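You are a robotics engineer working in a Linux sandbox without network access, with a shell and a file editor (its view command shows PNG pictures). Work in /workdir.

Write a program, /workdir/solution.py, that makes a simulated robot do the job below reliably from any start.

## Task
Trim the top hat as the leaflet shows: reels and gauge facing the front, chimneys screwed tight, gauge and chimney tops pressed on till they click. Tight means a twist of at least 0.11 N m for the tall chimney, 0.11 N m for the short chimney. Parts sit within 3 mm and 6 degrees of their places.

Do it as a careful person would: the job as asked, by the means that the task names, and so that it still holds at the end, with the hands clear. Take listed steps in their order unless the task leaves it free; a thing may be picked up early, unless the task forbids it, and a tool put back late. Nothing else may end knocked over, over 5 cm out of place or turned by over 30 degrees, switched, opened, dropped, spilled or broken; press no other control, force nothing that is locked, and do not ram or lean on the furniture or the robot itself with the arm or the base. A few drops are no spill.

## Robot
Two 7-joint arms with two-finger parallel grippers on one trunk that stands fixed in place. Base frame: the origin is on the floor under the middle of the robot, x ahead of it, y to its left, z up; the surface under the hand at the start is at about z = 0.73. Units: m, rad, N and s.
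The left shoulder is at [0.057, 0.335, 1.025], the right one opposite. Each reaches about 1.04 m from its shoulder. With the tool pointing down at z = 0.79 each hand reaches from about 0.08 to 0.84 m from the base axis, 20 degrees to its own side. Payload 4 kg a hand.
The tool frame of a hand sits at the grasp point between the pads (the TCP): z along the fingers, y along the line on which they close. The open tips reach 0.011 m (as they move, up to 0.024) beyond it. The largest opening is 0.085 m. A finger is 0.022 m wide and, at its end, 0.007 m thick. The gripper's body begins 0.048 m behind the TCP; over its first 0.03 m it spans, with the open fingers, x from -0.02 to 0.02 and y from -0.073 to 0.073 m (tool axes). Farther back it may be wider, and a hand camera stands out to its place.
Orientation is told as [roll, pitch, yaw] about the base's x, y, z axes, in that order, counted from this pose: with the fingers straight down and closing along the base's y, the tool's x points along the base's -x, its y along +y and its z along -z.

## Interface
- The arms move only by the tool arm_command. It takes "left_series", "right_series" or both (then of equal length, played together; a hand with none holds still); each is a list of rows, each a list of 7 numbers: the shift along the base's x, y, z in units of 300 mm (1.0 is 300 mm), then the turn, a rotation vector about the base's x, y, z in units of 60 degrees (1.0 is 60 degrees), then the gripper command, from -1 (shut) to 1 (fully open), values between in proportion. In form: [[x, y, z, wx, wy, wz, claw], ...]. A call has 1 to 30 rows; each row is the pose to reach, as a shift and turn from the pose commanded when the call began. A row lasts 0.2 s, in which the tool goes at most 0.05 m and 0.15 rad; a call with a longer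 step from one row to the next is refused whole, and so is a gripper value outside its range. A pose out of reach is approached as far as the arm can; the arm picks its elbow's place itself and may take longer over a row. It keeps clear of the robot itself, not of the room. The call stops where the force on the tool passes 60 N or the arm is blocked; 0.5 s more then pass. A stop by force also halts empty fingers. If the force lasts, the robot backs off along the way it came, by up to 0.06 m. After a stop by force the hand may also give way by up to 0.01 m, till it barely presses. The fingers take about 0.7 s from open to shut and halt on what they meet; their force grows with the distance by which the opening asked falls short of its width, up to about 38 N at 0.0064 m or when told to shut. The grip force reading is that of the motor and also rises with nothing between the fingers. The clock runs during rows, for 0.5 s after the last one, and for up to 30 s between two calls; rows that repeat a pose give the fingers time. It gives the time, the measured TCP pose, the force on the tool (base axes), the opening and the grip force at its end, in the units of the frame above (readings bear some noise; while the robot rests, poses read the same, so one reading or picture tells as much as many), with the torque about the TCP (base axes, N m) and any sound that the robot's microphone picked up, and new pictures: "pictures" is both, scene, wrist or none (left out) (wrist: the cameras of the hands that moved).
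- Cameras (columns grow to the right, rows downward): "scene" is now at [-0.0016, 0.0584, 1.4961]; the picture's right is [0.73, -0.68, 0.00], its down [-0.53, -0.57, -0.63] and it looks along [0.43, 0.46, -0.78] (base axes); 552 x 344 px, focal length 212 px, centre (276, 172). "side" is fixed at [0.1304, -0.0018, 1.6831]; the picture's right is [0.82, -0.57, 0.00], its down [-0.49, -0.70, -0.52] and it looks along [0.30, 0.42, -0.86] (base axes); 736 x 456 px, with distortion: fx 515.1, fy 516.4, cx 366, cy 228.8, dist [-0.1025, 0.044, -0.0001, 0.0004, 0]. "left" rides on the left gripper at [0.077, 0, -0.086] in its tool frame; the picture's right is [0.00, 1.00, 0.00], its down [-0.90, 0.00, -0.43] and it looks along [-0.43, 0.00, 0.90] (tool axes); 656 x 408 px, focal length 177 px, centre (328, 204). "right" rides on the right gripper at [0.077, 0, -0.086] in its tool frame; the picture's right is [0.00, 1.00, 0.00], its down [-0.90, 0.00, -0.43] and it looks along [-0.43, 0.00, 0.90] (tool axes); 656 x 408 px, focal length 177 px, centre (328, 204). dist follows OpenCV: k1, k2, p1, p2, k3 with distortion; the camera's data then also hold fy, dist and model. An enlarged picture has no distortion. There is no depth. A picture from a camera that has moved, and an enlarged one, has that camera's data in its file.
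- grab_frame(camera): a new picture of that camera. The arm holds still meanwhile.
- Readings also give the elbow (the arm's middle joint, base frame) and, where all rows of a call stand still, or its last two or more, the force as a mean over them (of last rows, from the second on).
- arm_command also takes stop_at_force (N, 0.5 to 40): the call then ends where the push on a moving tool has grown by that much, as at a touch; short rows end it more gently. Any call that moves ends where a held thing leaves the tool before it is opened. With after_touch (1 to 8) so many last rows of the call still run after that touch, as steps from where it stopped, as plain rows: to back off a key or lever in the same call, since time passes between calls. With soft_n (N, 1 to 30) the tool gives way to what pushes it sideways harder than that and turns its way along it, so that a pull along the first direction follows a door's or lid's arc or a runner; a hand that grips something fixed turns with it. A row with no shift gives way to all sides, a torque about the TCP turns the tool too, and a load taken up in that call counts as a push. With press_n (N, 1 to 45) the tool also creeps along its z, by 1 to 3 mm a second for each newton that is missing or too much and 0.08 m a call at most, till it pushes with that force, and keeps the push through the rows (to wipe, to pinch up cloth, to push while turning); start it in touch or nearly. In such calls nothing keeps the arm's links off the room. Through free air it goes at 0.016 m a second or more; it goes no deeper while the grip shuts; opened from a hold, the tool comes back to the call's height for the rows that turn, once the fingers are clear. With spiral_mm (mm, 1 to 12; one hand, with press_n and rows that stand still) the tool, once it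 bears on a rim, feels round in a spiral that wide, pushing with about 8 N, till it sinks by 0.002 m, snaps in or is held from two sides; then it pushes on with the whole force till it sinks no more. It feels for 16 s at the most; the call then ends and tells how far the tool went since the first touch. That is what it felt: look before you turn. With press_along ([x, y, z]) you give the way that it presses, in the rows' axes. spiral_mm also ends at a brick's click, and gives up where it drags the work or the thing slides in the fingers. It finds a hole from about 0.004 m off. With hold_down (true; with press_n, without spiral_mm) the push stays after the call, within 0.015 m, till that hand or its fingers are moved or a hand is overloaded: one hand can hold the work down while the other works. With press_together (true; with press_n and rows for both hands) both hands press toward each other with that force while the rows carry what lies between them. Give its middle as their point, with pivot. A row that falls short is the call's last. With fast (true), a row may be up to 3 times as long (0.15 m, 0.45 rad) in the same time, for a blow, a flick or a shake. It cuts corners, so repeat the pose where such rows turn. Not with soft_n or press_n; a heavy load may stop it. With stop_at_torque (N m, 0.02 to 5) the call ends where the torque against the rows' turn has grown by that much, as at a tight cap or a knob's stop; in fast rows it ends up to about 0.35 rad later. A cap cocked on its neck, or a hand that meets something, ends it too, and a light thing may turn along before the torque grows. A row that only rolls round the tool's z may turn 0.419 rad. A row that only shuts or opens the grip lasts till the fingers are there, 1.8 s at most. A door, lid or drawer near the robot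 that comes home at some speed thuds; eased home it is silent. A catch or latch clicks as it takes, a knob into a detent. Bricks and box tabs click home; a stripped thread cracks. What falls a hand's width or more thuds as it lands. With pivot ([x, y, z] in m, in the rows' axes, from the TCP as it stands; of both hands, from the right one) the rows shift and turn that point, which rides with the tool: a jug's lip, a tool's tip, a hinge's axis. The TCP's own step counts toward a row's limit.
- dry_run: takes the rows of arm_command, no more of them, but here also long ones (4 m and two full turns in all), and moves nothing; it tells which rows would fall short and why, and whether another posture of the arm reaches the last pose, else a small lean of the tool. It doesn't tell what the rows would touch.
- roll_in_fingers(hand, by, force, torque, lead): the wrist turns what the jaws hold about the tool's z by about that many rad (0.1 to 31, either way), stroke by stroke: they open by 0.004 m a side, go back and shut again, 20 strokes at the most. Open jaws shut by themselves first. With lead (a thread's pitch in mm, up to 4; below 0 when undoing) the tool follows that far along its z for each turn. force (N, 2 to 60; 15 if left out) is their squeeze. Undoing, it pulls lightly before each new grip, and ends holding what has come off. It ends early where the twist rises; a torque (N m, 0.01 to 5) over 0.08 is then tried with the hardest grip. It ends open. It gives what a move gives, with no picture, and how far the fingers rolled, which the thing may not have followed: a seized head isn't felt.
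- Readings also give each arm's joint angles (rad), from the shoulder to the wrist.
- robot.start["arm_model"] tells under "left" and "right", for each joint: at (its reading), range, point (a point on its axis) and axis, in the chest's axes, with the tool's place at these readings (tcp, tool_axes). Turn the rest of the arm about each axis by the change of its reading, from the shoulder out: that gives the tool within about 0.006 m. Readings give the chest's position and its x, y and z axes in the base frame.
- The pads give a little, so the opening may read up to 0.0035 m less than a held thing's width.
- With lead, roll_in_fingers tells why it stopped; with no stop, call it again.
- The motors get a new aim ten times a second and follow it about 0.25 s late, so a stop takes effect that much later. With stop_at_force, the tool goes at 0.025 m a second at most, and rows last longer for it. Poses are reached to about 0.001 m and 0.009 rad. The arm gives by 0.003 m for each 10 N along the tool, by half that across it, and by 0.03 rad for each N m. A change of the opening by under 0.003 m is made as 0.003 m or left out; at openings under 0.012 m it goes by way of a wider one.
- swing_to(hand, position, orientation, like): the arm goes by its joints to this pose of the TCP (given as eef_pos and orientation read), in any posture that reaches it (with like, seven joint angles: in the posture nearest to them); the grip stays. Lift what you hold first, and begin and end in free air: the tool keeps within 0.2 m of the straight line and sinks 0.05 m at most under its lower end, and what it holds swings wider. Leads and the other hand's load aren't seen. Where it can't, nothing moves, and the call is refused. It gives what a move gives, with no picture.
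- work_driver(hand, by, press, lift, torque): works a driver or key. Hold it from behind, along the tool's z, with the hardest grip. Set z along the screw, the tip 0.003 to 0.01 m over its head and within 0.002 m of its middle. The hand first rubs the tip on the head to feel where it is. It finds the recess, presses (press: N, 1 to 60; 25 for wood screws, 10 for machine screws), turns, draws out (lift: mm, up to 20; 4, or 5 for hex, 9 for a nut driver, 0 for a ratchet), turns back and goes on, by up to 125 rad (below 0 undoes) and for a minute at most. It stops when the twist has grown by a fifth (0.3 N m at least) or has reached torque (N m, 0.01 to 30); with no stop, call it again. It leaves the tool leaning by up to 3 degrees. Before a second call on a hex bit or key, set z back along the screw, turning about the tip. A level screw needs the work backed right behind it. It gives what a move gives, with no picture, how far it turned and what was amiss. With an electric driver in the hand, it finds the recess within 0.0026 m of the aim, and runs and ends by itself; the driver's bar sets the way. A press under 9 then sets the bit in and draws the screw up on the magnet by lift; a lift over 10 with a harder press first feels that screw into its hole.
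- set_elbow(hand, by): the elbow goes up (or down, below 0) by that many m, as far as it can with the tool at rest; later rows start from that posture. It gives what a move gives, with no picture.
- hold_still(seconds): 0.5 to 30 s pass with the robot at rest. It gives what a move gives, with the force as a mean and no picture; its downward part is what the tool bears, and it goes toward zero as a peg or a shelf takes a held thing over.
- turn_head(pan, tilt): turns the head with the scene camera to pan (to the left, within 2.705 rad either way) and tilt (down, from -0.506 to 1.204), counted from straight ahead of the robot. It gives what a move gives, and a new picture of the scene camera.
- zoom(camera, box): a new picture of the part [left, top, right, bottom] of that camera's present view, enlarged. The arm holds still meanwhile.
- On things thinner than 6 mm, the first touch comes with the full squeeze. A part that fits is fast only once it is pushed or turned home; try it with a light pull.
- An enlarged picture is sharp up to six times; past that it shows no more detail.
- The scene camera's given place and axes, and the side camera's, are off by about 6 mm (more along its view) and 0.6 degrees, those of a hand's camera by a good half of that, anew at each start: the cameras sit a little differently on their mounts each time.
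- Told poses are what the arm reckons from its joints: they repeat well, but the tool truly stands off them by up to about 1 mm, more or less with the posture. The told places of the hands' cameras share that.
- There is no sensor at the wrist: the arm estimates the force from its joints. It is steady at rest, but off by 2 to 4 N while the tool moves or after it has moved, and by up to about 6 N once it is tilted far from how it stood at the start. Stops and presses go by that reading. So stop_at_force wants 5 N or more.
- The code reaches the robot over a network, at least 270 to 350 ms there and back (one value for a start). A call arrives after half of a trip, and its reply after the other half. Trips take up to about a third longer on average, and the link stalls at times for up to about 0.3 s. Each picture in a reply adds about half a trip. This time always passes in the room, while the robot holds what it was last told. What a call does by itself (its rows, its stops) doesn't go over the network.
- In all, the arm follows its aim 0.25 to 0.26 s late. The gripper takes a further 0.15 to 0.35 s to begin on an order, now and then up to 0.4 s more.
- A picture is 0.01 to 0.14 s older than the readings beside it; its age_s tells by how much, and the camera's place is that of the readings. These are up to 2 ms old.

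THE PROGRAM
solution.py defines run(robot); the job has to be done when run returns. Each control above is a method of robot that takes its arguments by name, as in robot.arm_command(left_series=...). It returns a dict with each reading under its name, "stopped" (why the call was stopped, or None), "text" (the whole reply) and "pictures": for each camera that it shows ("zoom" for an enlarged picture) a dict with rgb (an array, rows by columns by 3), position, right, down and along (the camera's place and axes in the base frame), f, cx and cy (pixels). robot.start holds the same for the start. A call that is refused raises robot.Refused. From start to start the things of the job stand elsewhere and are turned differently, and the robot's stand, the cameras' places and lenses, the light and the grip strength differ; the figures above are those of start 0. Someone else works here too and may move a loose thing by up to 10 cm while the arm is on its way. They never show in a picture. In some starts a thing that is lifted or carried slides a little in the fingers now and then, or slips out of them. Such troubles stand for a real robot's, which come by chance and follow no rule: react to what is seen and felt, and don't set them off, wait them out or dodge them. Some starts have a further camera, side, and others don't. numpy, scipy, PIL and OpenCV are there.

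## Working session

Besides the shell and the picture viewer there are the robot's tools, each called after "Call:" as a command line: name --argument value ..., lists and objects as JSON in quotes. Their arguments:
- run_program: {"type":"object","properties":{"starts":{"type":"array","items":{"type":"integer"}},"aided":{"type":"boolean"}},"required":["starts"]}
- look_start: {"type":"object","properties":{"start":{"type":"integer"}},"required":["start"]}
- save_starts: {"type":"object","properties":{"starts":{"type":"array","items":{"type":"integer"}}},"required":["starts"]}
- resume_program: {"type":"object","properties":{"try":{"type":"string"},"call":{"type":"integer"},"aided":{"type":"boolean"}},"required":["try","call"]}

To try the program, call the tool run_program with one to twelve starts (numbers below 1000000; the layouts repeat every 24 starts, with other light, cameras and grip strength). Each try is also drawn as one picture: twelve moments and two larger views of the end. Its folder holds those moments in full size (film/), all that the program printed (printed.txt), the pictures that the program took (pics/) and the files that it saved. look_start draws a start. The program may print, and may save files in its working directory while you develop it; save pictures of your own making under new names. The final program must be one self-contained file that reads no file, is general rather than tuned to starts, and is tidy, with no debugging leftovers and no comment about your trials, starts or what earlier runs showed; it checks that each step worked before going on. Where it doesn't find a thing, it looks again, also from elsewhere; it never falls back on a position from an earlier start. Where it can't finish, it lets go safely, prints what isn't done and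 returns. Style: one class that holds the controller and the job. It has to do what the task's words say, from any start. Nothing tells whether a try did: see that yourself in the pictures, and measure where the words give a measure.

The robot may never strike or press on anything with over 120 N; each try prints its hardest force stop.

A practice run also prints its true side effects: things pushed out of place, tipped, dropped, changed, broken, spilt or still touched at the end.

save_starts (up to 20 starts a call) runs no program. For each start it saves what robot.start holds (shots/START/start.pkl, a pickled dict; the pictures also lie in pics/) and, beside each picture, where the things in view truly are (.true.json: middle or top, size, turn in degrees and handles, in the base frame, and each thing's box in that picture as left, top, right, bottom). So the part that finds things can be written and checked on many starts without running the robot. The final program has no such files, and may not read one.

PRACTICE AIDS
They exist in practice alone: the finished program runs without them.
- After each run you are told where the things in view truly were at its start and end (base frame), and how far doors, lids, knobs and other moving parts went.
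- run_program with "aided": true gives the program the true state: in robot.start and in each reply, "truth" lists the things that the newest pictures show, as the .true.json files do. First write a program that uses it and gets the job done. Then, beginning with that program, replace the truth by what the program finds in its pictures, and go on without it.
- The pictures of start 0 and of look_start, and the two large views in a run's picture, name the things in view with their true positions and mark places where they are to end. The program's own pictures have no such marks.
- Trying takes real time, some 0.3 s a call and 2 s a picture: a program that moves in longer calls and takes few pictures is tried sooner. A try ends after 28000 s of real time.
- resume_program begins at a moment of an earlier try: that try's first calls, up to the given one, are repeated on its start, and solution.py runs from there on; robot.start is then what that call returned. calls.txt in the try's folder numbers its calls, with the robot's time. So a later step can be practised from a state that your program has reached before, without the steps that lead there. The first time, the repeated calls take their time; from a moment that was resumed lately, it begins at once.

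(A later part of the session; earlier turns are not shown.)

```bash
cd /workdir; sed -n 1,560p src/s7_job.py
```

```text
# ---------------------------------------------------------------- the controller and the job

GAP = 5 * MM
LEAD, THREAD, NIP, BEARING, TWIST = 1.25 * MM / (2 * np.pi), 3.85 * MM, 12 * DEG, 0.7 * MM, 0.3
FEELING = [np.zeros(3)] * 2 + [1.6 * MM * polar(1, angle)[:3, 0] for angle in (0, 180, 60, 240, 120, 300)]
ASIDE = [np.zeros(3)] + [polar(radius, angle)[:3, 3] for radius in (25, 50, 80) for angle in range(0, 360, 45)]
DOUBTFUL, SEEN, LIKELY, SURE = 0.33, 0.36, 0.47, 0.57


class Trouble(Exception):
    """A step didn't work out."""


class Impasse(Trouble):
    """A step didn't work out, and trying it again won't help."""


class HatTrimmer:
    def __init__(self, robot):
        self.robot, self.reply = robot, robot.start
        self.lens = {hand: robot.start["pictures"][hand] for hand in SHOULDERS}
        self.mount = {hand: inverse(self.tool(hand)) @ camera_pose(self.lens[hand]) for hand in SHOULDERS}
        self.opening = {hand: self.width(hand) for hand in SHOULDERS}
        self.things, self.on_hat, self.done, self.calibrated, self.balked = {}, ["hat"], [], [], []
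        self.hand, self.held, self.last_seen, self.home = None, None, {}, None
        self.tight, self.mistakes, self.examined, self.snapped, self.settled = [], [], [], False, False

    # ------------------------------------------------------------ moving

    def call(self, name, **arguments):
        try:
            reply = getattr(self.robot, name)(**arguments)
        except self.robot.Refused as refusal:
            raise Trouble(f"the robot refused {name}: {refusal}") from None
        if "left_eef_pos" in reply:
            self.reply = reply
        self.snapped |= any(word in str(reply.get("heard")) for word in ("snap", "click"))
        return reply

    def tool(self, hand=None):
        hand = hand or self.hand
        pose = shift(self.reply[hand + "_eef_pos"])
        pose[:3, :3] = Rotation.from_euler("xyz", self.reply[hand + "_orientation"]).as_matrix()
        return pose @ FINGERS_DOWN

    def width(self, hand=None):
        return self.reply[(hand or self.hand) + "_gripper_width"]

    def spin(self):
        joint = self.reply[self.hand + "_joint angles"][6] * SIDES[self.hand]
        return joint + wrap(arm_state(self.hand, self.tool())[2] - joint)

    def swivel(self):
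        """How far the elbow is swung outward from its highest place."""
        _, middle, up, aside = elbow_circle(self.hand, self.tool())
        elbow = self.reply[self.hand + "_elbow"] - SHOULDERS[self.hand] - middle
        return np.arctan2(elbow @ aside, elbow @ up)

    def mind_elbow(self, roll=0.0):
        """Keeps the elbow swung out, which keeps the wrist bent; rolling the hand will drag it along."""
        drift, swivel = 0.25 * roll * SIDES[self.hand], self.swivel()
        up = elbow_circle(self.hand, self.tool())[2]
        if swivel > 0 and up[2] > 0.1 and not 18 * DEG < swivel + drift < 85 * DEG:
            wanted = np.clip(SWIVEL - 0.6 * drift, 20 * DEG, 85 * DEG)
            self.call("set_elbow", hand=self.hand, by=round(up[2] * (np.cos(wanted) - np.cos(swivel)), 4))

    def play(self, poses, **options):
        """Runs the tool through poses 0.2 s apart; tells whether it got to the last one."""
        claw = float(np.clip(self.opening[self.hand] / 0.0425 - 1, -1, 1))
        for first in range(0, len(poses), 30):
            steps = [difference(self.tool(), pose) for pose in poses[first:first + 30]]
            rows = [[*(move / 0.3), *(spin / 60 / DEG), claw] for move, spin in steps]
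            reply = self.call("arm_command", **{self.hand + "_series": np.round(rows, 6).tolist()}, **options)
            if self.held and self.width() < max(self.held.width - 6 * MM, 0.3 * self.held.width):
                self.lose_hold()
            if reply["stopped"] or "out of reach" in reply["text"]:
                return False
        return True

    def move(self, goal, speed=0.15, **options):
        return self.play(paced([self.tool(), goal], speed, 0.6), **options)

    def grip(self, opening):
        self.opening[self.hand] = opening
        self.play([self.tool()])
        return self.width()

    def lose_hold(self):
        name, self.held = self.held.name, None
        self.forget(name, self.tool()[:3, 3])
        raise Trouble(f"the {name} slipped out of the fingers")

    def body(self):
        """Points on the hand and on what it holds, in the tool's frame."""
        if self.held:
            load = apply(self.held.pose, self.things[self.held.name].shape.points)
            return np.concatenate([hand_points(round(self.held.width / MM), 8 * MM), load])
        return hand_points(round(max(self.opening[self.hand], self.width()) / MM), 8 * MM)

    def slack(self, path, points, solids):
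        """By how much a path keeps the room it should; it may be tighter near its ends."""
        ends = [clearance(apply(pose, points), solids) for pose in (path[0], path[-1])]
        along = np.cumsum([0] + [np.linalg.norm(a[:3, 3] - b[:3, 3]) for a, b in zip(path, path[1:])])
        wanted = np.minimum(*(end - 0.3 * abs(end) + 0.08 * way for end, way in zip(ends, (along, along[-1] - along))))
        return min(clearance(apply(pose, points), solids, 0.012) - min(want, 0.012) for pose, want in zip(path, wanted))

    def climb(self, pose, level, shifts, points, solids):
        """The pose lifted to a level, and drawn aside by one of the shifts if there is something over it."""
        if level <= pose[2, 3]:
            return pose
        tops = [within_reach(self.hand, shift(way + (level - pose[2, 3]) * Z) @ pose) for way in shifts]
        if len(tops) == 1:
            return tops[0]
        return first_clear(tops, lambda top: min(self.slack(line(pose, top), points, solids),
                                                 clearance(apply(top, points), solids) - 0.012))[0]

    def travel(self, goal, *barriers):
        """Goes to a pose by the lowest path that is clear of everything known."""
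        start, points, solids = self.tool(), self.body(), [*self.solids(self.held and self.held.name), *barriers]
        lowest = BOARD_TOP + 0.05 + max(pose[2, 3] - apply(pose, points)[:, 2].min() for pose in (start, goal))
        lowest *= np.linalg.norm((goal - start)[:2, 3]) > 0.06
        levels = [lowest, *max(start[2, 3], goal[2, 3], lowest) + np.array([0, 20, 45, 75, 110, 150, 200, 260]) * MM]

        def paths():
            for shifts, level in itertools.product((ASIDE[:1], ASIDE), levels):
                a, b = (self.climb(pose, level, shifts, points, solids) for pose in (start, goal))
                yield line(start, a)[:-1] + arc(self.hand, a, b, self.spin()) + line(b, goal)[1:]

        path, slack = first_clear(paths(), lambda path: self.slack(path, points, solids))
        if slack < -8 * MM:
            raise Trouble("no clear way for the hand")
        self.mind_elbow(arm_state(self.hand, goal)[2] - self.spin())
        arrived = self.play(paced(path, 0.13 if self.held else 0.2, 0.66))
        self.mind_elbow()
        if not arrived and not (self.near(goal, 0.04, 0.5) and self.move(goal)):
            self.balked.append(goal)
            raise Trouble("the arm didn't get to its goal")

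    def near(self, pose, length, angle):
        move, spin = difference(self.tool(), pose)
        return np.linalg.norm(move) < length and np.linalg.norm(spin) < angle

    def well_posed(self):
        """Whether the elbow is swung out and neither shoulder nor wrist is bent over backward."""
        joints = self.reply[self.hand + "_joint angles"]
        return self.swivel() > 10 * DEG and joints[1] > 0.1 and joints[5] > 0

    def unwind(self, spots):
        """Swings the arm into the posture from which all is in reach, at the first spot to which there is a way."""
        for spot in spots:
            if not self.well_posed():
                angles = Rotation.from_matrix((with_spin(self.hand, spot, 0.0) @ FINGERS_DOWN)[:3, :3]).as_euler("xyz")
                with contextlib.suppress(Trouble):
                    self.call("swing_to", hand=self.hand, position=spot[:3, 3].tolist(), orientation=angles.tolist(),
                              like=POSTURE)
        return self.well_posed()

    def hover(self, spot):
        pose = with_spin(self.hand, spot, np.clip(self.spin(), -1.5, 1.5))
        if not self.near(pose, 0.02, 0.2):
            self.travel(pose)

    def park(self):
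        """Takes the hand aside and puts its arm's posture right."""
        spots = [shift(SHOULDERS[self.hand] + (x, y * SIDES[self.hand], z)) @ FINGERS_DOWN for x, y, z in PARKING]
        if self.tool()[2, 3] > 1.0:
            self.unwind(spots[:1])
        for spot in spots[:3]:
            self.hover(spot)
            if self.unwind(spots):
                break
        self.hover(spots[0])

    def use(self, hand):
        """Makes a hand the working one, with the other out of its way."""
        if hand != self.hand:
            self.hand = next(other for other in SHOULDERS if other != hand)
            self.park()
            self.hand = hand
        if not self.well_posed():
            self.park()

    # ------------------------------------------------------------ what is where

    def note(self, name, kind, pose, entry=0.0):
        self.things[name] = Record(shape=kind, pose=pose, entry=entry)

    def forget(self, name, point):
        del self.things[name]
        self.last_seen[name] = point

    def solids(self, *without):
        if "board" not in self.things:
            return [box((-2000, 2000), (-2000, 2000), (0, 1000))]
        return [solid for name, thing in self.things.items() if name not in without
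                for solid in placed(thing.shape.solids, thing.pose)]

    def mates(self, name):
        """The things that stay with a thing: the rest of the hat, or the holder in which it stands."""
        thing = self.things[name]
        if name in self.on_hat:
            return [other for other in self.on_hat if other != name]
        return [other for other, stand in self.things.items()
                if stand.shape is thing.shape.holder and np.linalg.norm((stand.pose - thing.pose)[:3, 3]) < 4 * MM]

    def update(self, name, pose):
        """Takes a new pose for a thing and its mates."""
        step = pose @ inverse(self.things[name].pose)
        for other in [name, *self.mates(name)]:
            self.things[other].pose = step @ self.things[other].pose

    def where(self, place):
        return self.things[place.carrier].pose @ place.pose

    def nearest_hand(self, point):
        return min(self.calibrated or SHOULDERS,
                   key=lambda hand: np.linalg.norm(SHOULDERS[hand] - point) - 0.12 * (hand == self.hand))

    # ------------------------------------------------------------ looking

    def picture(self, points, margin):
        """An enlarged picture by the working hand's camera that takes in the points."""
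        lens, mount = self.lens[self.hand], self.mount[self.hand]
        q = apply(inverse(self.tool() @ mount), np.reshape(points, (-1, 3)))
        depth = np.maximum(q[:, 2:], 0.05)
        size = np.array(lens["rgb"].shape[1::-1])
        low, high = (np.clip((lens["cx"], lens["cy"]) + lens["f"] * (q[:, :2] + side * margin) / depth, 0, size)
                     for side in (-1, 1))
        low, high = low.min(0), high.max(0)
        half = size / 2 * np.clip(np.max((high - low) / size), 0.22, 0.9)
        middle = np.clip((low + high) / 2, half, size - half)
        reply = self.call("zoom", camera=self.hand, box=np.round([*(middle - half), *(middle + half)], 1).tolist())
        screens = placed(hand_solids(round(self.width() / MM)), self.tool())
        return make_view(reply["pictures"]["zoom"], self.tool() @ mount, screens)

    def view_from(self, eye, spots, radius=0.05):
        """Brings the camera as near to `eye` as the arm allows, with the spots and what is round them in view."""
        poses, points, solids = ATTITUDES.copy(), self.body(), [*self.solids(), HEADROOM]
        marks = np.concatenate([spot + grid(radius, radius) for spot in np.reshape(spots, (-1, 3))])
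        for _ in range(14):
            poses[:, :3, 3] = eye - poses[:, :3, :3] @ CAMERA[:3, 3]
            rays = unit(marks - eye) @ (poses @ CAMERA)[:, :3, :3]
            across, down = (np.arctan2(rays[..., k], rays[..., 2]) / DEG for k in (0, 1))
            outside = np.maximum(np.maximum(abs(across) - 50, abs(down + 17) - 25), 0)
            cost = (strain(self.hand, poses) + np.minimum(outside, 20).mean(1) / 2
                    + 0.3 * abs(arm_state(self.hand, poses)[2] - self.spin()))
            for k in np.argsort(cost)[:12]:
                if cost[k] < 7 and clearance(apply(poses[k], points), solids, 0.03) >= 0.025:
                    return self.travel(poses[k].copy(), HEADROOM)
            level = (eye - SHOULDERS[self.hand]) * (1, 1, 0)
            eye = eye + unit(level) * np.clip(0.45 - np.linalg.norm(level), -0.03, 0.03) + 0.01 * Z
        raise Trouble("no place to look from")

    def find_hat(self):
        """Picks out likely hats in wide pictures and lets a hand's camera confirm one."""
        pictures = list(self.robot.start["pictures"].items())
        pictures = [picture for name, picture in pictures if name != "side"]
        for pan in (None, 0.0, 0.7, -0.7):
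            if pan is not None:
                pictures = list(self.call("turn_head", pan=pan, tilt=0.9)["pictures"].values())
            for pose in likely_hats([make_view(picture, camera_pose(picture)) for picture in pictures]):
                top = apply(pose, 0.09 * Z)
                self.use(self.nearest_hand(top))
                views = [self.look_down(top, 0.13)]
                pose, _ = track(views, HAT.solids[:3], [pose], 0.04, 3 * MM, LYING_FLAT)
                poses = [pose @ at(0, 0, 0, yaw) for yaw in range(0, 360, 3)]
                pose, studs = track(views, HAT.solids[3:], poses, 3 * MM, MM, LYING_FLAT)
                pose, share = fit_pose(views, HAT.solids, pose, LYING_FLAT)
                if min(share, studs) > SEEN:
                    self.note("hat", HAT, pose)
                    self.note("board", BOARD, pose)
                    self.home = pose
                    return
        raise Trouble("the hat is nowhere to be seen")

    def calibrate(self):
        """Finds how the hand's camera truly sits, from the crown seen with the wrist turned three ways."""
        hat, views, tools = self.things["hat"].pose, [], []
        top = apply(hat, 0.09 * Z)
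        azimuth = np.arctan2(*toward_arm(self.hand, top)[1::-1])
        for spin in np.array([-2.0, 0.0, 2.0]) * (1 if self.spin() < 0 else -1):
            poses = [with_spin(self.hand, backed(shift(top) @ leaning(lean * DEG, azimuth, 0), 0.09), spin)
                     for lean in range(0, 50, 5)]
            poses = [pose for pose in poses if arm_state(self.hand, pose)[0] < 0.7
                     and clearance(apply(pose, self.body()), self.solids()) > 0.012]
< truncated lines 286-312 >
...         pose, share = track([view], CARD.solids[:1], poses, 0.055, 0.005, 2 * LYING_FLAT, self.solids("board"))
            if share > SEEN:
                return self.note("leaflet", CARD, pose)
        raise Trouble("the leaflet can't be made out")

    def look_over(self, spots, eyes, height, margin):
        """Pictures of spots on the table from over other spots."""
        views = []
        for eye in eyes:
            near = [spot for spot in spots if np.linalg.norm(spot - eye) < 0.34]
            with contextlib.suppress(Trouble):
                self.use(self.nearest_hand(np.mean(spots, 0)))
                self.view_from(eye + height * Z, near, 0.6 * margin)
                views += [self.picture(spot + 0.015 * Z, margin) for spot in near]
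        return views

    def beside(self, spot):
        """Two spots from over which the nearer arm gets differing views of a spot."""
        hand = self.nearest_hand(spot)
        return [spot + 0.11 * toward_arm(hand, spot, angle) for angle in (-1.2, 1.2)]

    def floor(self, points):
        """The height of what lies under the points."""
        floors = [("board", 0), ("hat", 0), ("hat", 2)] + [("plate", 0)] * ("plate" in self.on_hat)
        height = np.full(len(points), TABLE)
        for name, index in floors:
            solid, = placed(self.things[name].shape.solids[index:index + 1], self.things[name].pose)
            level = np.column_stack([points[:, :2], np.full(len(points), solid.middle[2])])
            height = np.where(distance(solid, level) < 0, solid.frame[2, 3] + solid.z[1], height)
        return height

    def is_free(self, kind, pose, standing):
        """Whether a part seen at that pose would be clear of all that is known, and not an old mistake."""
        middle = apply(pose, kind.mark)
        others = self.solids(*(name for name in KIT if standing and KIT[name] is kind.holder))
        return (clearance(apply(pose, kind.points), others) > -4 * MM
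                and clearance(middle[None], self.solids("board", "hat")) > 5 * MM
                and not any(kind is old and np.linalg.norm(middle - point) < 0.008 for old, point in self.mistakes))

    def missing(self, kind=None):
        return [name for name in KIT if name not in self.things and (kind is None or KIT[name] is kind)]

    def accept(self, views, sightings, least):
        """Adds missing things from the best of the sightings."""
        for share, kind, pose, standing in best_first(sightings):
            names = self.missing(kind)
            if share > least and names and self.is_free(kind, pose, standing):
                name = reel_name(views, pose, self.solids("board")) if kind is REEL else names[0]
                if name in names:
                    self.note(name, kind, pose, kind.holder.solids[0].z[1] if standing else 0.0)
                    if standing and clearance(pose[None, :3, 3], self.solids(name, "board")) > 8 * MM:
                        for holder in self.missing(kind.holder)[:1]:
                            self.note(holder, kind.holder, pose)

    def identify(self, views, spots, radius, least):
        """Adds the missing things that the pictures show round the spots; returns the doubtful sightings."""
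        if not views:
            return []
        if self.missing(BAND):
            self.accept(views, band_sightings(views, spots, self.solids("board")), LIKELY)
        points = np.concatenate([spot + grid(radius, 0.004) for spot in spots])
        points = np.unique(np.round(points / 0.004), axis=0) * 0.004
        points[:, 2] = self.floor(points)
        points = points[np.min([distance(solid, points + 0.012 * Z) for solid in self.solids("board")], 0) > 0.005]
        points = points[distance(TABLE_TOP, apply(inverse(self.things["board"].pose), points)) < 0]
        sightings = []
        for finder, most, ways in ((busy_spots, 24, [False]), (busy_spots, 12, [False]), (busy_spots, 10, [True]),
                                   (gleaming_spots, 4, [False, True])):
            for mark, lying in itertools.product(finder(views, points, self.solids("board"), most), ways):
                kinds = {id(KIT[name]): KIT[name] for name in self.missing()
                         if name != "band" and (name == "ball") == (finder is gleaming_spots)}
                if kinds and clearance(mark[None] + 0.012 * Z, self.solids("board", "hat")) > 0.006:
                    found = [self.settle(*sighting) for sighting in
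                             part_sightings(views, kinds.values(), mark, lying, self.solids("board"))]
                    self.accept(views, [sighting for sighting in found if len(sighting[1].grasps)], SURE)
                    sightings += found
        self.accept(views, sightings, least)
        return [sighting for sighting in best_first(sightings) if sighting[0] > DOUBTFUL]

    def settle(self, share, kind, pose, standing):
        """A sighting, with its pose set flat on what lies under it if it is nearly so."""
        flat = levelled(pose, self.floor(pose[None, :3, 3])[0])
        if tilt(pose) < 2.5 * DEG and abs(flat[2, 3] - pose[2, 3]) < 4 * MM:
            pose = flat
        return share, kind, pose, standing

    def look_into(self, doubts):
        """Takes a closer look where a part may have been seen; returns the sightings that are still in doubt."""
        left, limit = [], len(self.examined) + 5
        for _, kind, pose, standing in doubts:
            spot = apply(pose, kind.mark) * (1, 1, 0) + BOARD_TOP * Z
            if (self.missing(kind) and self.is_free(kind, pose, standing) and len(self.examined) < limit
                    and all(np.linalg.norm(spot - other) > 0.03 for other in self.examined)):
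                self.examined.append(spot)
                left += self.identify(self.look_over([spot], self.beside(spot), 0.24, 0.08), [spot], 0.04, LIKELY)
        return left

    def survey(self, names):
        """Looks for parts where they were last seen, then all over the table; doubtful sightings count last."""
        def on_board(marks):
            return apply(self.things["board"].pose, np.array([(x, y, 0) for x, y in marks]) * MM)

        lost = [self.last_seen[name] * (1, 1, 0) + BOARD_TOP * Z for name in names if name in self.last_seen]
        rounds = [([spot], [spot + polar(120, angle)[:3, 3] for angle in (60, 180, 300)]) for spot in lost]
        rounds += [(on_board(spots), on_board(eyes)) for eyes, spots in SURVEY]
        rounds += [([spot], self.beside(spot)) for spot in on_board(PATCHES)]
        doubts, self.examined = [], []
        for spots, eyes in rounds:
            views, known = self.look_over(spots, eyes, 0.3, 0.14), 0
            while known < len(self.things):
                sightings, known = self.identify(views, spots, 0.15, SURE), len(self.things)
                doubts += self.look_into(sightings)
                if all(name in self.things for name in names):
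                    return
        self.accept([], [sighting for sighting in doubts if len(sighting[1].grasps)], SEEN)

    def screens(self, *without):
        """All that can hide a thing from the camera, but for those named."""
        held = self.held
        load = placed(self.things[held.name].shape.solids, self.tool() @ held.pose) if held else []
        return self.solids("board", held and held.name, *without) + load

    def locate(self, name, view, radius=0.012, swing=5 * DEG, about=None):
        """Finds a thing and its mates anew near their known pose; tells whether they are there."""
        thing, mates, step = self.things[name], self.mates(name), max(1.5 * MM, radius / 25)
        kind, known, upright = thing.shape, thing.pose, tilt(thing.pose) < DEG
        solids = placed(self.solids(*(set(self.things) - set(mates))), inverse(known)) + kind.solids
        swing = 0.0 if upright and kind.fold > 2 and not mates else swing
        poses = turned(known, apply(known, kind.mark) if about is None else about, swing, solids, step)
        spread, screens = LYING_FLAT if upright else LYING_ANYHOW, self.screens(name, *mates)
        fits = [fit_pose([view], solids, known, spread, screens),
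                track([view], solids, poses, radius, step, spread, screens)]
        if kind is BALL and not mates:
            poses = [fits[1][0], *(shift(way) @ known for way in grid(8 * MM, 2.5 * MM))]
            fits[1] = best_fit([view], solids, poses, spread, screens)
        shares = [share if mates else max(share, evidence([view], kind, pose, share, screens)) for pose, share in fits]
        if max(shares) < SEEN:
            return False
        jump = min(np.linalg.norm((fits[1][0] - known)[:3, 3]), 0.025)
        pose = fits[int(shares[0] < SEEN or shares[1] > shares[0] + 0.03 + 4 * jump)][0]
        if kind is GAUGE and tilt(pose) > 60 * DEG:
            pose = stem_found([view], pose, screens)
        if kind is GAUGE and name not in self.on_hat and max(shares) > LIKELY:
            pose = face_forward([view], pose, screens)
        self.update(name, levelled(pose, known[2, 3]) if upright else pose)
        if mates:
            pose, share = fit_pose([view], kind.solids, thing.pose, LYING_FLAT / 6, self.screens(name), (2.5, 1.5, 1.5))
            if share > LIKELY:
                self.update(name, levelled(pose, known[2, 3]))
        return True

    def home_in(self, place, view):
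        """Corrects a carrier's pose by the very peg, stud or socket that is to take a part; tells if that is seen."""
        carrier = self.things[place.carrier]
        known, solids, foot = carrier.pose, carrier.shape.solids, place.pose[:3, 3]
        mine = [np.linalg.norm(solid.frame[:2, 3] - foot[:2]) < MM and solid.frame[2, 3] + solid.z[1] > foot[2] - MM
                for solid in solids]
        own = list(itertools.compress(solids, mine))
        if not own:
            return False
        screens = self.screens(place.carrier) + placed(solids[:1] * (not mine[0]), known)
        poses = turned(known, known[:3, 3], 3.5 * DEG * (carrier.shape is BAND), own, 0.6 * MM)
        pose, share = track([view], own, poses, 4 * MM, 0.6 * MM, LYING_FLAT * (0.25, 0.25, 1, 1, 1, 0.01), screens)
        if share > LIKELY:
            self.update(place.carrier, levelled(pose, known[2, 3]))
        return share > LIKELY

    def look_down(self, spot, margin):
        self.view_from(spot + 0.12 * toward_arm(self.hand, spot) + 0.3 * Z, spot, 0.13)
        return self.picture(spot, margin)

    def spot_hat(self):
        self.locate("hat", self.look_down(apply(self.things["hat"].pose, 0.09 * Z), 0.22), 0.11, 30 * DEG)

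    def review(self):
        """Finds the hat anew, and the board if that has gone with it; tells whether they have been moved."""
        hat, board = self.things["hat"].pose, self.things["board"].pose
        self.spot_hat()
        if self.hat_is_at(hat):
            return False
        step = self.things["hat"].pose @ inverse(hat)
        self.home, self.settled = step @ self.home, False
        taken = (*self.on_hat, self.held and self.held.name)
        loose = [name for name in self.things if name in KIT and name not in taken]
        if loose:
            solids = placed(self.solids(*(set(self.things) - set(loose))), inverse(board))
            spot = np.median([self.things[name].pose[:3, 3] for name in loose], 0)
            view = self.look_down((spot + apply(step, spot)) / 2, 0.22)
            (_, stayed), (pose, went) = (
                track([view], solids, turned(pose, pose[:3, 3], 2 * DEG, solids, 2 * MM), 6 * MM, 2 * MM, LYING_FLAT,
                      self.screens(*loose)) for pose in (board, step @ board))
            for name in ("board", *loose) if went > stayed else ():
                self.things[name].pose = levelled(pose, BOARD_TOP) @ inverse(board) @ self.things[name].pose
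        return True

    def rule_out_move(self):
        """For when a thing isn't seen at its place: makes sure that the hat is still at its own."""
        tool = self.tool()
        if self.review():
            raise Trouble("the hat has been moved")
        self.travel(tool)

    def look_at(self, name, margin=0.02):
        thing = self.things[name]
        return self.picture(apply(thing.pose, thing.shape.points), margin)

    def look_in_hand(self):
        """Measures how the held part sits in the fingers at the first clear look; later, whether it has slid."""
        held, mount = self.held, self.mount[self.hand]
        kind, pose, others = self.things[held.name].shape, self.tool() @ held.pose, self.solids(held.name, "board")
        shown = ~hidden(others, apply(pose, (held.imprint or kind).points), (self.tool() @ mount)[:3, 3], -MM)
        if shown.mean() < 0.7:
            return
        view = self.picture(apply(pose, kind.points), 0.012)
        if held.imprint:
            view.camera, view.screens = mount, hand_solids(round(self.width() / MM))
            marks = Record(points=held.imprint.points[shown], grain=held.imprint.grain[shown])
            held.pose = follow(view, kind, marks, held.pose, 12 * MM * Z)
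            return
        if kind.fold > 2:
            along = unit(np.cross(self.tool()[:3, 1], Z))
            poses = [shift(along * way * MM) @ pose for way in (range(-6, 7, 2) if kind is BALL else [0])]
            seen, share = best_fit([view], kind.solids, poses, LYING_FLAT / 3, others, REACHES[1:])
            if share > LIKELY:
                pose = between(pose, seen, 1 - 0.5 * MM / max(np.linalg.norm((seen - pose)[:3, 3]), MM))
                held.pose = inverse(self.tool()) @ pose
        held.imprint = imprint(view, kind, pose)

    # ------------------------------------------------------------ planning

    def ease(self, hand, kind, pose, entry):
        """What each grasp of a part at that pose costs the arm; infinite if it is out of reach."""
        tools = pose @ kind.grasps
        cost = strain(hand, tools) + kind.costs[:, None] + 0.4 * (hand != self.hand) + 4 * (hand not in self.calibrated)
        cost += 0.3 * (strain(hand, raised(tools, entry + 0.02)) + strain(hand, backed(tools, 0.06)))
        cost[abs(tools[..., 2, 1]) > 0.3] = np.inf
        floor = apply(pose, kind.points)[:, 2].min()
        for width in np.unique(kind.widths):
            these = kind.widths == width
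            lowest = np.min(tools[these][..., 2, :3] @ hand_corners(round((width + 2 * GAP) / MM)).T, -1)
            cost[these] += np.where(lowest + tools[these][..., 2, 3] > floor + 1.5 * MM, 0, np.inf)
        for failed in self.balked:
            alike = np.einsum("...ij,ij->...", tools[..., :3, :3], failed[:3, :3]) > 2.85
            cost[alike & (np.linalg.norm(tools[..., :3, 3] - failed[:3, 3], axis=-1) < 0.1)] += 6
        return cost

    def crowding(self, kind, pose, entry, tool, width, others):
        """What the lack of room costs a hand that comes to a part along its fingers and lifts it."""
        points = hand_points(round((width + 2 * GAP) / MM), 4 * MM)
```

```bash
cd /workdir; sed -n 560,1080p src/s7_job.py
```

```text
        points = hand_points(round((width + 2 * GAP) / MM), 4 * MM)
        with_part = others + placed(kind.solids, pose)
        room = 7 * MM
        ways = [(backed(tool, length), with_part) for length in (0, 0.015, 0.035, 0.06)]
        for way, solids in ways + [(raised(tool, height), others) for height in np.arange(0.02, entry + 0.02, 0.02)]:
            room = clearance(apply(way, points), solids, room)
            if room < 1.2 * MM:
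                return np.inf
        blind = hidden(others, apply(pose, [kind.mark]), (backed(tool, 0.04) @ CAMERA)[:3, 3])[0] and kind is not BAND
        return (max(4.5 * MM - room, 0) / (2.5 * MM)) ** 2 + 1.0 * blind

    def stops(self, name):
        """Places where a part may be put down to be taken anew."""
        thing, board = self.things[name], self.things["board"].pose
        kind, others = thing.shape, self.solids(name, "board")
        size = max(np.linalg.norm(apply(rest, kind.points)[:, :2], axis=1).max() for rest in kind.rests)
        spots = np.array([(x, y, 12) for x in range(-380, 381, 20) for y in range(-120, 121, 20)]) * MM
        spots = spots[np.all(abs(spots[:, :2]) < (0.43, 0.165) - 0.7 * size, 1)]
        room = np.min([distance(solid, apply(board, spots)) for solid in others], 0) - size
        chosen = set()
        for hand, wish in itertools.product(SHOULDERS, (0.0, 1.0)):
            away = abs(np.linalg.norm((apply(board, spots) - SHOULDERS[hand])[:, :2], axis=1) - 0.48)
            way = np.linalg.norm(apply(board, spots) - thing.pose[:3, 3], axis=1)
            chosen.add(np.argmin(np.where(room > 0.01, away + wish * way - 3 * np.minimum(room, 0.05), np.inf)))
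        places = [seat(kind, "board", shift(*spots[k, :2], 0) @ at(0, 0, 0, yaw) @ rest, 0)
                  for k in chosen if room[k] > 0.01 for rest in kind.rests
                  for yaw in range(0, 1 if kind.fold > 2 and tilt(rest) < DEG else 360, 15 if kind.fold == 1 else 30)]
        for holder, stand in self.things.items():
            mouth = apply(stand.pose, [0.03 * Z])
            if stand.shape is kind.holder and clearance(mouth, self.solids(name, holder)) > 5 * MM:
                places += [seat(kind, holder, at(0, 0, 0, yaw), stand.shape.solids[0].z[1] / MM)
                           for yaw in range(0, 360 // kind.fold, 15)]
        return places

    def route(self, name, places):
        """The first move of the cheapest way to bring a part to places[0], by way of the other places."""
        thing, hands, others = self.things[name], list(SHOULDERS), self.solids(name)
        kind = thing.shape
        nodes = [(thing.pose, thing.entry)] + [(self.where(place), place.entry) for place in places]
        cost = np.array([[self.ease(hand, kind, *node) for hand in hands] for node in nodes], np.float32)
        cost[1, [hand not in self.calibrated for hand in hands]] = cost[1, :, ~kind.lifts] = np.inf
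        checked, best = np.zeros(cost.shape, bool), cost.min(-1)
        while chain := cheapest_chain(best.reshape(len(nodes), -1)):
            grips = [(node, *np.unravel_index(hold, best.shape[1:])) for *ends, hold in chain for node in ends]
            grips = [(*grip, cost[grip].argmin()) for grip in grips]
            unchecked = [grip for grip in grips if not checked[grip]]
            if not unchecked:
                (_, hand, k, twin), (end, _, _, end_twin) = grips[:2]
                return Record(hand=hands[hand], grasp=kind.grasps[k, twin], width=kind.widths[k], place=places[end - 1],
                              goal=nodes[end][0] @ kind.grasps[k, end_twin])
            for grip in unchecked:
                node, _, k, twin = grip
                extra = self.crowding(kind, *nodes[node], nodes[node][0] @ kind.grasps[k, twin], kind.widths[k], others)
                cost[node, :, k, twin] += extra
                checked[node, :, k, twin] = True
                best[node, :, k] = cost[node, :, k].min(-1)
                if extra > 0:
                    break
        return None

    def plan(self, name):
        move = self.route(name, [LEAFLET[name]]) or self.route(name, [LEAFLET[name], *self.stops(name)])
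        if not move:
            self.forget(name, apply(self.things[name].pose, self.things[name].shape.mark))
            raise Trouble(f"no way to bring the {name} to its place")
        return move

    # ------------------------------------------------------------ handling

    def standoff(self, kind, grasp):
        """How far back along the fingers the hand is clear of a part."""
        q = apply(inverse(grasp), kind.points)
        return np.clip(0.04 - q[np.hypot(q[:, 0], q[:, 1]) < 0.03, 2].min(), 0.035, 0.09)

    def take_hold(self, name, hand, grasp, width):
        """Looks at a part from close by and shuts the fingers on it; False if it has been moved."""
        thing = self.things[name]
        self.use(hand)
        self.opening[hand] = width + 2 * GAP
        planned, standoff = thing.pose @ grasp, self.standoff(thing.shape, grasp)
        self.travel(within_reach(hand, backed(planned, standoff)))
        seen = self.locate(name, self.look_at(name, 0.03), 0.012 if thing.entry else 0.025, 15 * DEG)
        middle = apply(thing.pose, thing.shape.mark)
        found_twice = np.linalg.norm(middle - self.last_seen.get(name, np.inf)) < 8 * MM
        if not seen and not found_twice:
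            self.rule_out_move()
            if name not in self.on_hat:
                self.forget(name, middle)
                raise Trouble(f"the {name} isn't where it was")
        tool = thing.pose @ grasp
        move, spin = difference(planned, tool)
        if np.linalg.norm(move) > 6 * MM or np.linalg.norm(spin) > 6 * DEG:
            return False
        self.move(within_reach(hand, backed(tool, standoff - 0.008)))
        self.move(tool, 0.05, stop_at_force=12)
        if self.near(tool, 2.5 * MM, 0.05):
            felt = self.grip(0)
            if max(width - 4 * MM, 0.3 * width) < felt < width + 2.5 * MM:
                return True
            if name not in self.on_hat:
                self.mistakes += [(thing.shape, middle)] * bool(found_twice)
                self.forget(name, middle)
        self.balked.append(tool)
        self.let_go(width, standoff)
        raise Trouble(f"the fingers didn't get hold of the {name}")

    def let_go(self, width, standoff):
        self.held = None
        self.grip(width + 2 * GAP)
        self.move(within_reach(self.hand, backed(self.tool(), standoff)), 0.1)

    def pick(self, name, move):
        if not self.take_hold(name, move.hand, move.grasp, move.width):
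            return False
        thing = self.things[name]
        pose = inverse(self.tool()) @ thing.pose
        pose[1, 3] = inverse(move.grasp)[1, 3]
        self.held = Record(name=name, pose=pose, width=move.width, imprint=None)
        self.snapped = False
        self.look_in_hand()
        self.move(raised(self.tool(), thing.entry + 0.012), 0.06)
        return True

    def drag(self, name, move, pose, landmark):
        """Slides a thing over the board to a pose, and looks at the landmark to see where it has got to."""
        if not self.take_hold(name, move.hand, move.grasp, move.width):
            return
        thing, others = self.things[name], self.solids(name, "board", *self.on_hat * (name in self.on_hat))
        grasp, rim = inverse(thing.pose) @ self.tool(), thing.shape.points
        corner = shift((pose - thing.pose)[:3, 3]) @ thing.pose
        ways = [line(thing.pose, pose), line(thing.pose, corner)[:-1] + line(corner, pose)]
        way = max(ways, key=lambda way: min(self.slack(way, rim, others), 0))
        if self.slack(way, rim, others) > -8 * MM:
            lifted = [raised(step @ grasp, (5 if name in self.on_hat else 2) * MM) for step in way]
            self.play(paced([self.tool(), *lifted, way[-1] @ grasp], 0.05, 0.3), stop_at_force=15)
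            reached = self.tool() @ inverse(grasp)
            self.update(name, levelled(reached, pose[2, 3]))
        self.let_go(move.width, self.standoff(thing.shape, grasp))
        if not self.locate(landmark, self.look_at(landmark, 0.03), 0.015, 15 * DEG) and name in self.on_hat:
            self.spot_hat()

    def goal(self, place, like):
        """The tool's pose that puts the held part at its place, turned much like the one given."""
        held, pose, others = self.held, self.where(place), self.solids(self.held.name)
        tools = pose @ place.shape.twins @ inverse(held.pose)
        cost = strain(self.hand, tools, leeway=1) + [8 * np.linalg.norm(difference(like, tool)[1]) for tool in tools]
        points = hand_points(round(held.width / MM) + 4, 4 * MM)
        for k in np.argsort(cost):
            if np.isfinite(cost[k]) and clearance(apply(tools[k], points), others) > 0:
                return tools[k]
        raise Trouble(f"the {held.name} sits badly in the fingers")

    def take_aim(self, place, goal):
        """Hovers where the camera sees the place past the held part, and measures both."""
        carrier, points, others = self.things[place.carrier], self.body(), self.solids(self.held.name)
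        target = self.where(place)
        reach = np.hypot(*place.shape.points[:, :2].T).max() + 0.012
        marks = skin([solid for solid in placed(carrier.shape.solids, carrier.pose) if solid.stuff], 4 * MM)
        marks = marks[(np.hypot(*(marks - target[:3, 3])[:, :2].T) < reach) & (marks[:, 2] > target[2, 3])]
        load = hand_solids(round(self.held.width / MM)) + placed(place.shape.solids, self.held.pose)
        screens = self.solids(self.held.name, place.carrier)

        def merit(pose):
            free = np.isfinite(strain(self.hand, pose)) and clearance(apply(pose, points), others) > 0.008
            covered = hidden(placed(load, pose) + screens, marks, (pose @ CAMERA)[:3, 3]).mean() if len(marks) else 0
            return 5 * free - covered - 3 * np.linalg.norm(pose[:3, 3] - goal[:3, 3])

        self.travel(max((within_reach(self.hand, shift(way + (place.entry + height) * Z) @ goal)
                         for way in ASIDE for height in (0.02, 0.04)), key=merit))
        self.look_in_hand()
        if place.carrier != "board":
            view = self.picture(marks, 0.05)
            if not any([self.locate(place.carrier, view), self.home_in(place, view)]):
                self.rule_out_move()

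    def put(self, place, goal):
        """Slides the held part onto its place, feeling round if it lands beside it."""
        rest = THREAD * (place.joint == "screw")
        leeway = 1.5 * MM if place.joint == "click" else 0.3 * place.entry if place.entry > 0.02 else 2.8 * MM
        for attempt, offset in enumerate(FEELING):
            if attempt in (0, 1, 5):
                self.take_aim(place, self.goal(place, goal))
            else:
                self.look_in_hand()
            goal = shift(offset) @ self.goal(place, goal)
            above = raised(goal, place.entry + 6 * MM)
            self.travel(above)
            for _ in range(3):
                self.move(raised(goal, rest - 1.5 * MM), 0.02, stop_at_force=7)
                left = self.tool()[2, 3] - goal[2, 3] - rest
                if not 2 * MM < left < place.entry - rest - 3 * MM:
                    break
            if not place.entry or left < leeway:
                return
            self.move(raised(above, 4 * MM), 0.06)
        raise Trouble(f"the {self.held.name} won't go onto its place")

    def press(self, name):
        """Pushes a part straight down with the shut fingertips till it is heard to snap in."""
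        thing, others = self.things[name], self.solids(name)
        top = thing.shape.points[:, 2].max() * Z
        fingertip, points = ATTITUDES @ at(0, 3, -24), hand_points(0, 4 * MM)
        tools = shift(apply(thing.pose, top)) @ fingertip
        cost = np.array([strain(hand, tools) + strain(hand, raised(tools, 0.03)) + 30 * (1 + tools[:, 2, 2])
                         + 30 * tools[:, 2, 1] ** 2 + 0.5 * (hand != self.hand) for hand in self.calibrated])
        for hand, k in zip(*np.unravel_index(np.argsort(cost, None), cost.shape)):
            if np.isinf(cost[hand, k]):
                raise Trouble(f"no room to press the {name}")
            if clearance(apply(tools[k], points), others) > 6 * MM:
                break
        self.use(self.calibrated[hand])
        self.opening[self.hand] = 0.0
        self.travel(raised(tools[k], 0.03))
        if not self.locate(name, self.look_at(name, 0.05), 0.006, 3 * DEG):
            self.rule_out_move()
        tool = shift(apply(thing.pose, top)) @ fingertip[k]
        self.move(raised(tool, 6 * MM))
        for step in [7 * MM] + [3 * MM] * 18:
            self.move(raised(self.tool(), -step), 0.015)
            if self.snapped or self.reply[self.hand + "_wrist_force"][2] > 36:
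                break
        self.move(raised(tool, 0.035), 0.05)
        if not self.snapped:
            self.on_hat.remove(name)
            raise Trouble(f"the {name} doesn't click")

    def seating(self, name):
        """Looks at a part's place: how the part lies there (None if it isn't to be seen), and whether that is right."""
        place = LEAFLET[name]
        view, kind, screens = self.look_at(name, 0.04), place.shape, self.screens(name)
        self.locate(place.carrier, view, 0.006, 3 * DEG)
        target = raised(self.where(place), THREAD * (place.joint == "screw"))
        seats = turned(target, target[:3, 3], 12 * DEG * (kind.fold <= 2), kind.solids, 1.5 * MM)
        perches = [raised(target, height) for height in np.arange(place.entry, 8 * MM, -4 * MM)]
        fits = [fit_pose([view], kind.solids, target, SEATED, screens),
                track([view], kind.solids, seats, 3 * MM, 1.5 * MM, SEATED, screens),
                track([view], kind.solids, perches, 6 * MM, 1.5 * MM, LYING_ANYHOW, screens)]
        shares = [max(share, evidence([view], kind, pose, share, screens)) for pose, share in fits]
        if max(shares) < SEEN:
            return None, False
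        best = np.argmax(np.subtract(shares, (0, 0.05, 0.2)))
        pose = face_forward([view], fits[best][0], screens) if kind is GAUGE else fits[best][0]
        if best == 2 or abs(difference(target, pose)[1][2]) * (kind.fold <= 2) > 4 * DEG:
            return pose, False
        return levelled(pose, target[2, 3]) if kind is BAND or kind is PLATE else target, True

    def check(self, name):
        """Makes sure that a part that was let go sits at its place; if so it now belongs to the hat."""
        thing = self.things[name]
        pose, right = self.seating(name)
        if not right:
            if self.review():
                thing.pose = self.where(LEAFLET[name])
            spot = apply(thing.pose, thing.shape.mark)
            self.view_from(spot + 0.13 * toward_arm(self.hand, spot, 0.7) + 0.17 * Z, spot)
            again, right = self.seating(name)
            pose = pose if again is None else again
        if pose is None:
            self.forget(name, thing.pose[:3, 3])
            raise Trouble(f"the {name} isn't on the hat")
        thing.pose = pose
        if not right:
            raise Trouble(f"the {name} doesn't sit right")
        self.on_hat.append(name)

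    def strokes(self, name):
        """The hand, first grasp, width and sweep of the best clockwise strokes round a chimney."""
        kind, pose, others = self.things[name].shape, self.where(LEAFLET[name]), self.solids(name)
        cost = np.array([self.ease(hand, kind, pose, 0.0) for hand in self.calibrated])
        checked = np.zeros(cost.shape[1:], bool)
        while True:
            sums = np.cumsum([np.roll(cost, k, -1) for k in range(15)], 0)
            merit = np.array([sums[count] / (count + 1) + 12 / count for count in range(3, 15)])
            if np.isinf(merit.min()):
                raise Trouble(f"no room to turn the {name}")
            count, hand, k, first = np.unravel_index(merit.argmin(), merit.shape)
            twins = (first - np.arange(count + 4)) % kind.fold
            if checked[k, twins].all():
                return self.calibrated[hand], kind.grasps[k, first], kind.widths[k], (count + 3) * 2 * np.pi / kind.fold
            for twin in twins[~checked[k, twins]]:
                cost[:, k, twin] += self.crowding(kind, pose, 0.0, pose @ kind.grasps[k, twin], kind.widths[k], others)
                checked[k, twin] = True

    def wind(self, axis, by, sink=0.0, feeling=False):
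        """Swings the tool clockwise round an upright axis, if need be feeling for the twist; tells how far it got."""
        path = [raised(turn(-Z * by * share, axis[:3, 3]) @ self.tool(), -sink * share)
                for share in np.linspace(0, 1, int(abs(by) / (2 * DEG)) + 2)]
        if feeling:
            self.play(path[1:], stop_at_torque=TWIST)
        else:
            self.play(paced(path, 0.2, 0.66))
        return by - difference(path[-1], self.tool())[1][2]

    def screw(self, name):
        """Runs a chimney nearly down in long strokes, then nips it tight.

        It is tight once the twist keeps stopping the hand, the hat turns along or the fingers slip over the
        nut's corners. The hand bears on the first chimney, lest the second draw the plate from under it.
        """
        thing = self.things[name]
        hand, grasp, width, sweep = self.strokes(name)
        if not self.take_hold(name, hand, grasp, width):
            return
        axis, turns, widths, gains, headings = thing.pose, [], [self.width()], [], []
        thing.pose = self.where(LEAFLET[name])
        run_down = max((axis - thing.pose)[2, 3] / LEAD - 4 * NIP, 0)
        count = int(np.ceil(run_down / sweep))
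        for nips, by in enumerate([run_down / max(count, 1)] * count + [NIP] * 40, 1 - count):
            if sum(turns) + by > sweep + 2 * DEG:
                self.grip(width + 2 * GAP)
                self.wind(axis, -sum(turns))
                self.mind_elbow(sum(turns) / 2)
                self.move(axis @ grasp)
                turns, widths = [], [self.grip(0)]
            gains.append(self.wind(axis, by, LEAD * by + BEARING * (not turns and not self.tight), nips > 0))
            axis, turns, widths = raised(axis, -LEAD * gains[-1]), turns + gains[-1:], widths + [self.width()]
            if abs(widths[-1] - width) > 4 * MM:
                break
            stalled = nips > 2 and self.reply["stopped"] and sum(gains[-3:]) < NIP
            if nips >= 0 and gains[-1] > NIP / 3:
                self.locate("plate", self.look_at("plate", 0.05), 0.006, 20 * DEG, axis[:3, 3])
                headings.append(heading(self.things["hat"].pose))
            followed = headings and wrap(headings[-3:][0] - headings[-1]) > NIP / 2
            slipped = nips > 4 and widths[-1] - min(widths) > 0.9 * MM
            if stalled or followed or slipped:
                self.tight.append(name)
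                break
        self.let_go(width, self.standoff(thing.shape, grasp))
        if not self.locate("plate", self.look_at("plate", 0.05), 0.008, 10 * DEG, axis[:3, 3]):
            self.spot_hat()
        if name not in self.tight:
            raise Trouble(f"the {name} doesn't get tight")

    def working_pose(self):
        """The hat's pose nearest to its home at which the places that are still empty are in reach."""
        hat, loose = self.things["hat"].pose, self.solids("board", *self.on_hat)
        places = [place for name, place in LEAFLET.items() if name not in self.on_hat]
        way = unit((SHOULDERS[self.nearest_hand(hat[:3, 3])] - hat[:3, 3]) * (1, 1, 0))
        brim = skin(HAT.solids[:1], 0.01)

        def burden(length, yaw):
            pose = shift(way * length) @ self.home @ at(0, 0, 0, yaw)
            step, others = pose @ inverse(hat), self.solids(*self.on_hat)
            others += placed([solid for name in self.on_hat for solid in
                              placed(self.things[name].shape.solids, self.things[name].pose)], step)
            if length and clearance(apply(pose, brim), loose) < 5 * MM:
                return np.inf, pose
            worst = max(self.easiest(place.shape, step @ self.where(place), place.entry, others) for place in places)
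            return worst + 40 * length + yaw / 12, pose

        for lengths in ((0, 0.025), (0.05, 0.075, 0.1)):
            options = [burden(length, yaw) for length in lengths for yaw in (0, 12, 24)]
            least, pose = min(options, key=lambda option: option[0])
            if np.isfinite(least):
                return pose
        return hat

    def easiest(self, kind, pose, entry, others):
        """The least that it costs to hold a part at a pose."""
        cost = np.min([self.ease(hand, kind, pose, entry) for hand in self.calibrated], 0)
        least = np.inf
        for k, twin in zip(*np.unravel_index(np.argsort(cost, None), cost.shape)):
            if cost[k, twin] >= least:
                break
            tool = pose @ kind.grasps[k, twin]
            least = min(least, cost[k, twin] + self.crowding(kind, pose, entry, tool, kind.widths[k], others))
        return least

    def hat_is_at(self, pose):
        move, spin = difference(self.things["hat"].pose, pose)
        return np.linalg.norm(move) < 0.012 and np.linalg.norm(spin) < 6 * DEG

    def slide_hat(self, pose, name):
        """Slides the hat to a pose by one of the parts that are fast on it."""
        if self.hat_is_at(pose):
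            return
        thing, others = self.things[name], self.solids(name)
        kind, step = thing.shape, pose @ inverse(self.things["hat"].pose)
        cost = np.array([self.ease(hand, kind, thing.pose, 0) + self.ease(hand, kind, step @ thing.pose, 0)
                         for hand in self.calibrated])
        for hand, k, twin in zip(*np.unravel_index(np.argsort(cost, None), cost.shape)):
            grasp, width = kind.grasps[k, twin], kind.widths[k]
            if np.isinf(cost[hand, k, twin]):
                raise Trouble("no way to slide the hat")
            if self.crowding(kind, thing.pose, 0, thing.pose @ grasp, width, others) < 0.5:
                break
        self.drag(name, Record(hand=self.calibrated[hand], grasp=grasp, width=width), step @ thing.pose, "plate")

    # ------------------------------------------------------------ the job

    def put_away(self):
        """Sets down whatever is still held, where there is room."""
        held = self.held
        thing = self.things[held.name]
        for place in sorted(self.stops(held.name), key=lambda place: tilt(place.pose)):
            try:
                goal = self.goal(place, self.tool())
            except Trouble:
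                continue
            self.put(place, goal)
            thing.pose, thing.entry = self.where(place), place.entry
            break
        self.let_go(held.width, self.standoff(thing.shape, inverse(held.pose)))

    def seek(self, name):
        """Looks for a lost part; if it was last seen over its place, it may have dropped onto that."""
        place = LEAFLET[name]
        if name in self.last_seen and np.linalg.norm(self.last_seen[name][:2] - self.where(place)[:2, 3]) < 0.04:
            self.note(name, place.shape, self.where(place), place.entry)
            with contextlib.suppress(Trouble):
                self.check(name)
        if name not in self.things:
            self.survey([name])
        if name not in self.things:
            raise Impasse(f"the {name} is nowhere to be seen")

    def bring(self, name):
        """Makes one move with a part: to its place, or to a stop on the way there."""
        if name not in self.things:
            return self.seek(name)
        if not self.settled and "tall chimney" in self.tight:
            return self.shift_hat(self.working_pose(), "short chimney" if "gauge" in self.on_hat else "plate")
        move = self.plan(name)
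        if move.place.carrier == "board" and not self.things[name].shape.lifts.all():
            return self.drag(name, move, self.where(move.place), name)
        if not self.pick(name, move):
            return
        self.put(move.place, move.goal)
        thing, grasp = self.things[name], inverse(self.held.pose)
        thing.pose, thing.entry = self.where(move.place), move.place.entry
        self.let_go(move.width, self.standoff(thing.shape, grasp))
        if move.place is LEAFLET[name]:
            self.check(name)

    def persist(self, step, done, tries):
        """Repeats a step till it is done, recovering from what goes wrong unless that keeps coming back."""
        troubles = []
        for _ in range(tries):
            if done():
                return
            try:
                if self.held:
                    self.put_away()
                step()
            except Trouble as trouble:
                troubles.append(str(trouble))
                if isinstance(trouble, Impasse) or troubles.count(str(trouble)) > 3:
                    raise
        if not done():
            raise Trouble(troubles[-1] if troubles else "a step took too many tries")

    def get_ready(self):
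        self.find_hat()
        for hand in sorted(SHOULDERS, key=lambda hand: hand != self.hand):
            if hand == self.hand or np.linalg.norm(self.things["hat"].pose[:2, 3] - SHOULDERS[hand][:2]) < 0.87:
                self.use(hand)
                with contextlib.suppress(Trouble):
                    self.persist(self.calibrate, lambda: hand in self.calibrated, 2)
            if "leaflet" not in self.things:
                self.find_card()
        if not self.calibrated:
            raise Trouble("neither hand's camera can be calibrated")
        self.home = self.things["hat"].pose
        if self.hat_is_at(self.things["board"].pose):
            self.things["board"].pose = self.home
        self.survey(list(LEAFLET))

    def advance(self, name):
        """Takes the next step with a part: brings it to its place, or makes it fast there."""
        joint = LEAFLET[name].joint
        if name not in self.on_hat:
            self.bring(name)
        elif joint == "screw" and name not in self.tight:
            self.screw(name)
        elif joint == "click" and not self.snapped:
            self.press(name)
        else:
            self.done.append(name)

    def fit(self, name):
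        self.persist(lambda: self.advance(name), lambda: name in self.done, 30)

    def shift_hat(self, pose, name):
        self.settled = True
        with contextlib.suppress(Trouble):
            self.persist(lambda: self.slide_hat(pose, name), lambda: self.hat_is_at(pose) or not self.settled, 3)

    def put_hat_back(self):
        """Brings the hat near its home by the short chimney, turning it only the way that tightens that."""
        hat, chimney = self.things["hat"].pose, self.things["short chimney"].pose
        pose = turn(Z * min(wrap(heading(self.home) - heading(hat)), 0), chimney[:3, 3]) @ hat
        way = (self.home - pose)[:3, 3]
        self.shift_hat(shift(unit(way) * max(np.linalg.norm(way) - 0.03, 0)) @ pose, "short chimney")

    def trim(self):
        self.get_ready()
        for name in LEAFLET:
            self.fit(name)
        self.put_hat_back()

    def withdraw(self):
        """Sets down what is held and takes the hand clear of the hat."""
        with contextlib.suppress(Trouble):
            if self.held:
                self.put_away()
        with contextlib.suppress(Trouble):
            if self.hand:
                self.park()

    def run(self):
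        try:
            self.trim()
        except Trouble as trouble:
            print(f"Stopped: {trouble}.")
        self.withdraw()
        undone = [name for name in LEAFLET if name not in self.done]
        print("Not done: " + ", ".join(undone) + "." if undone else "The hat is trimmed.")


def run(robot):
    HatTrimmer(robot).run()
```

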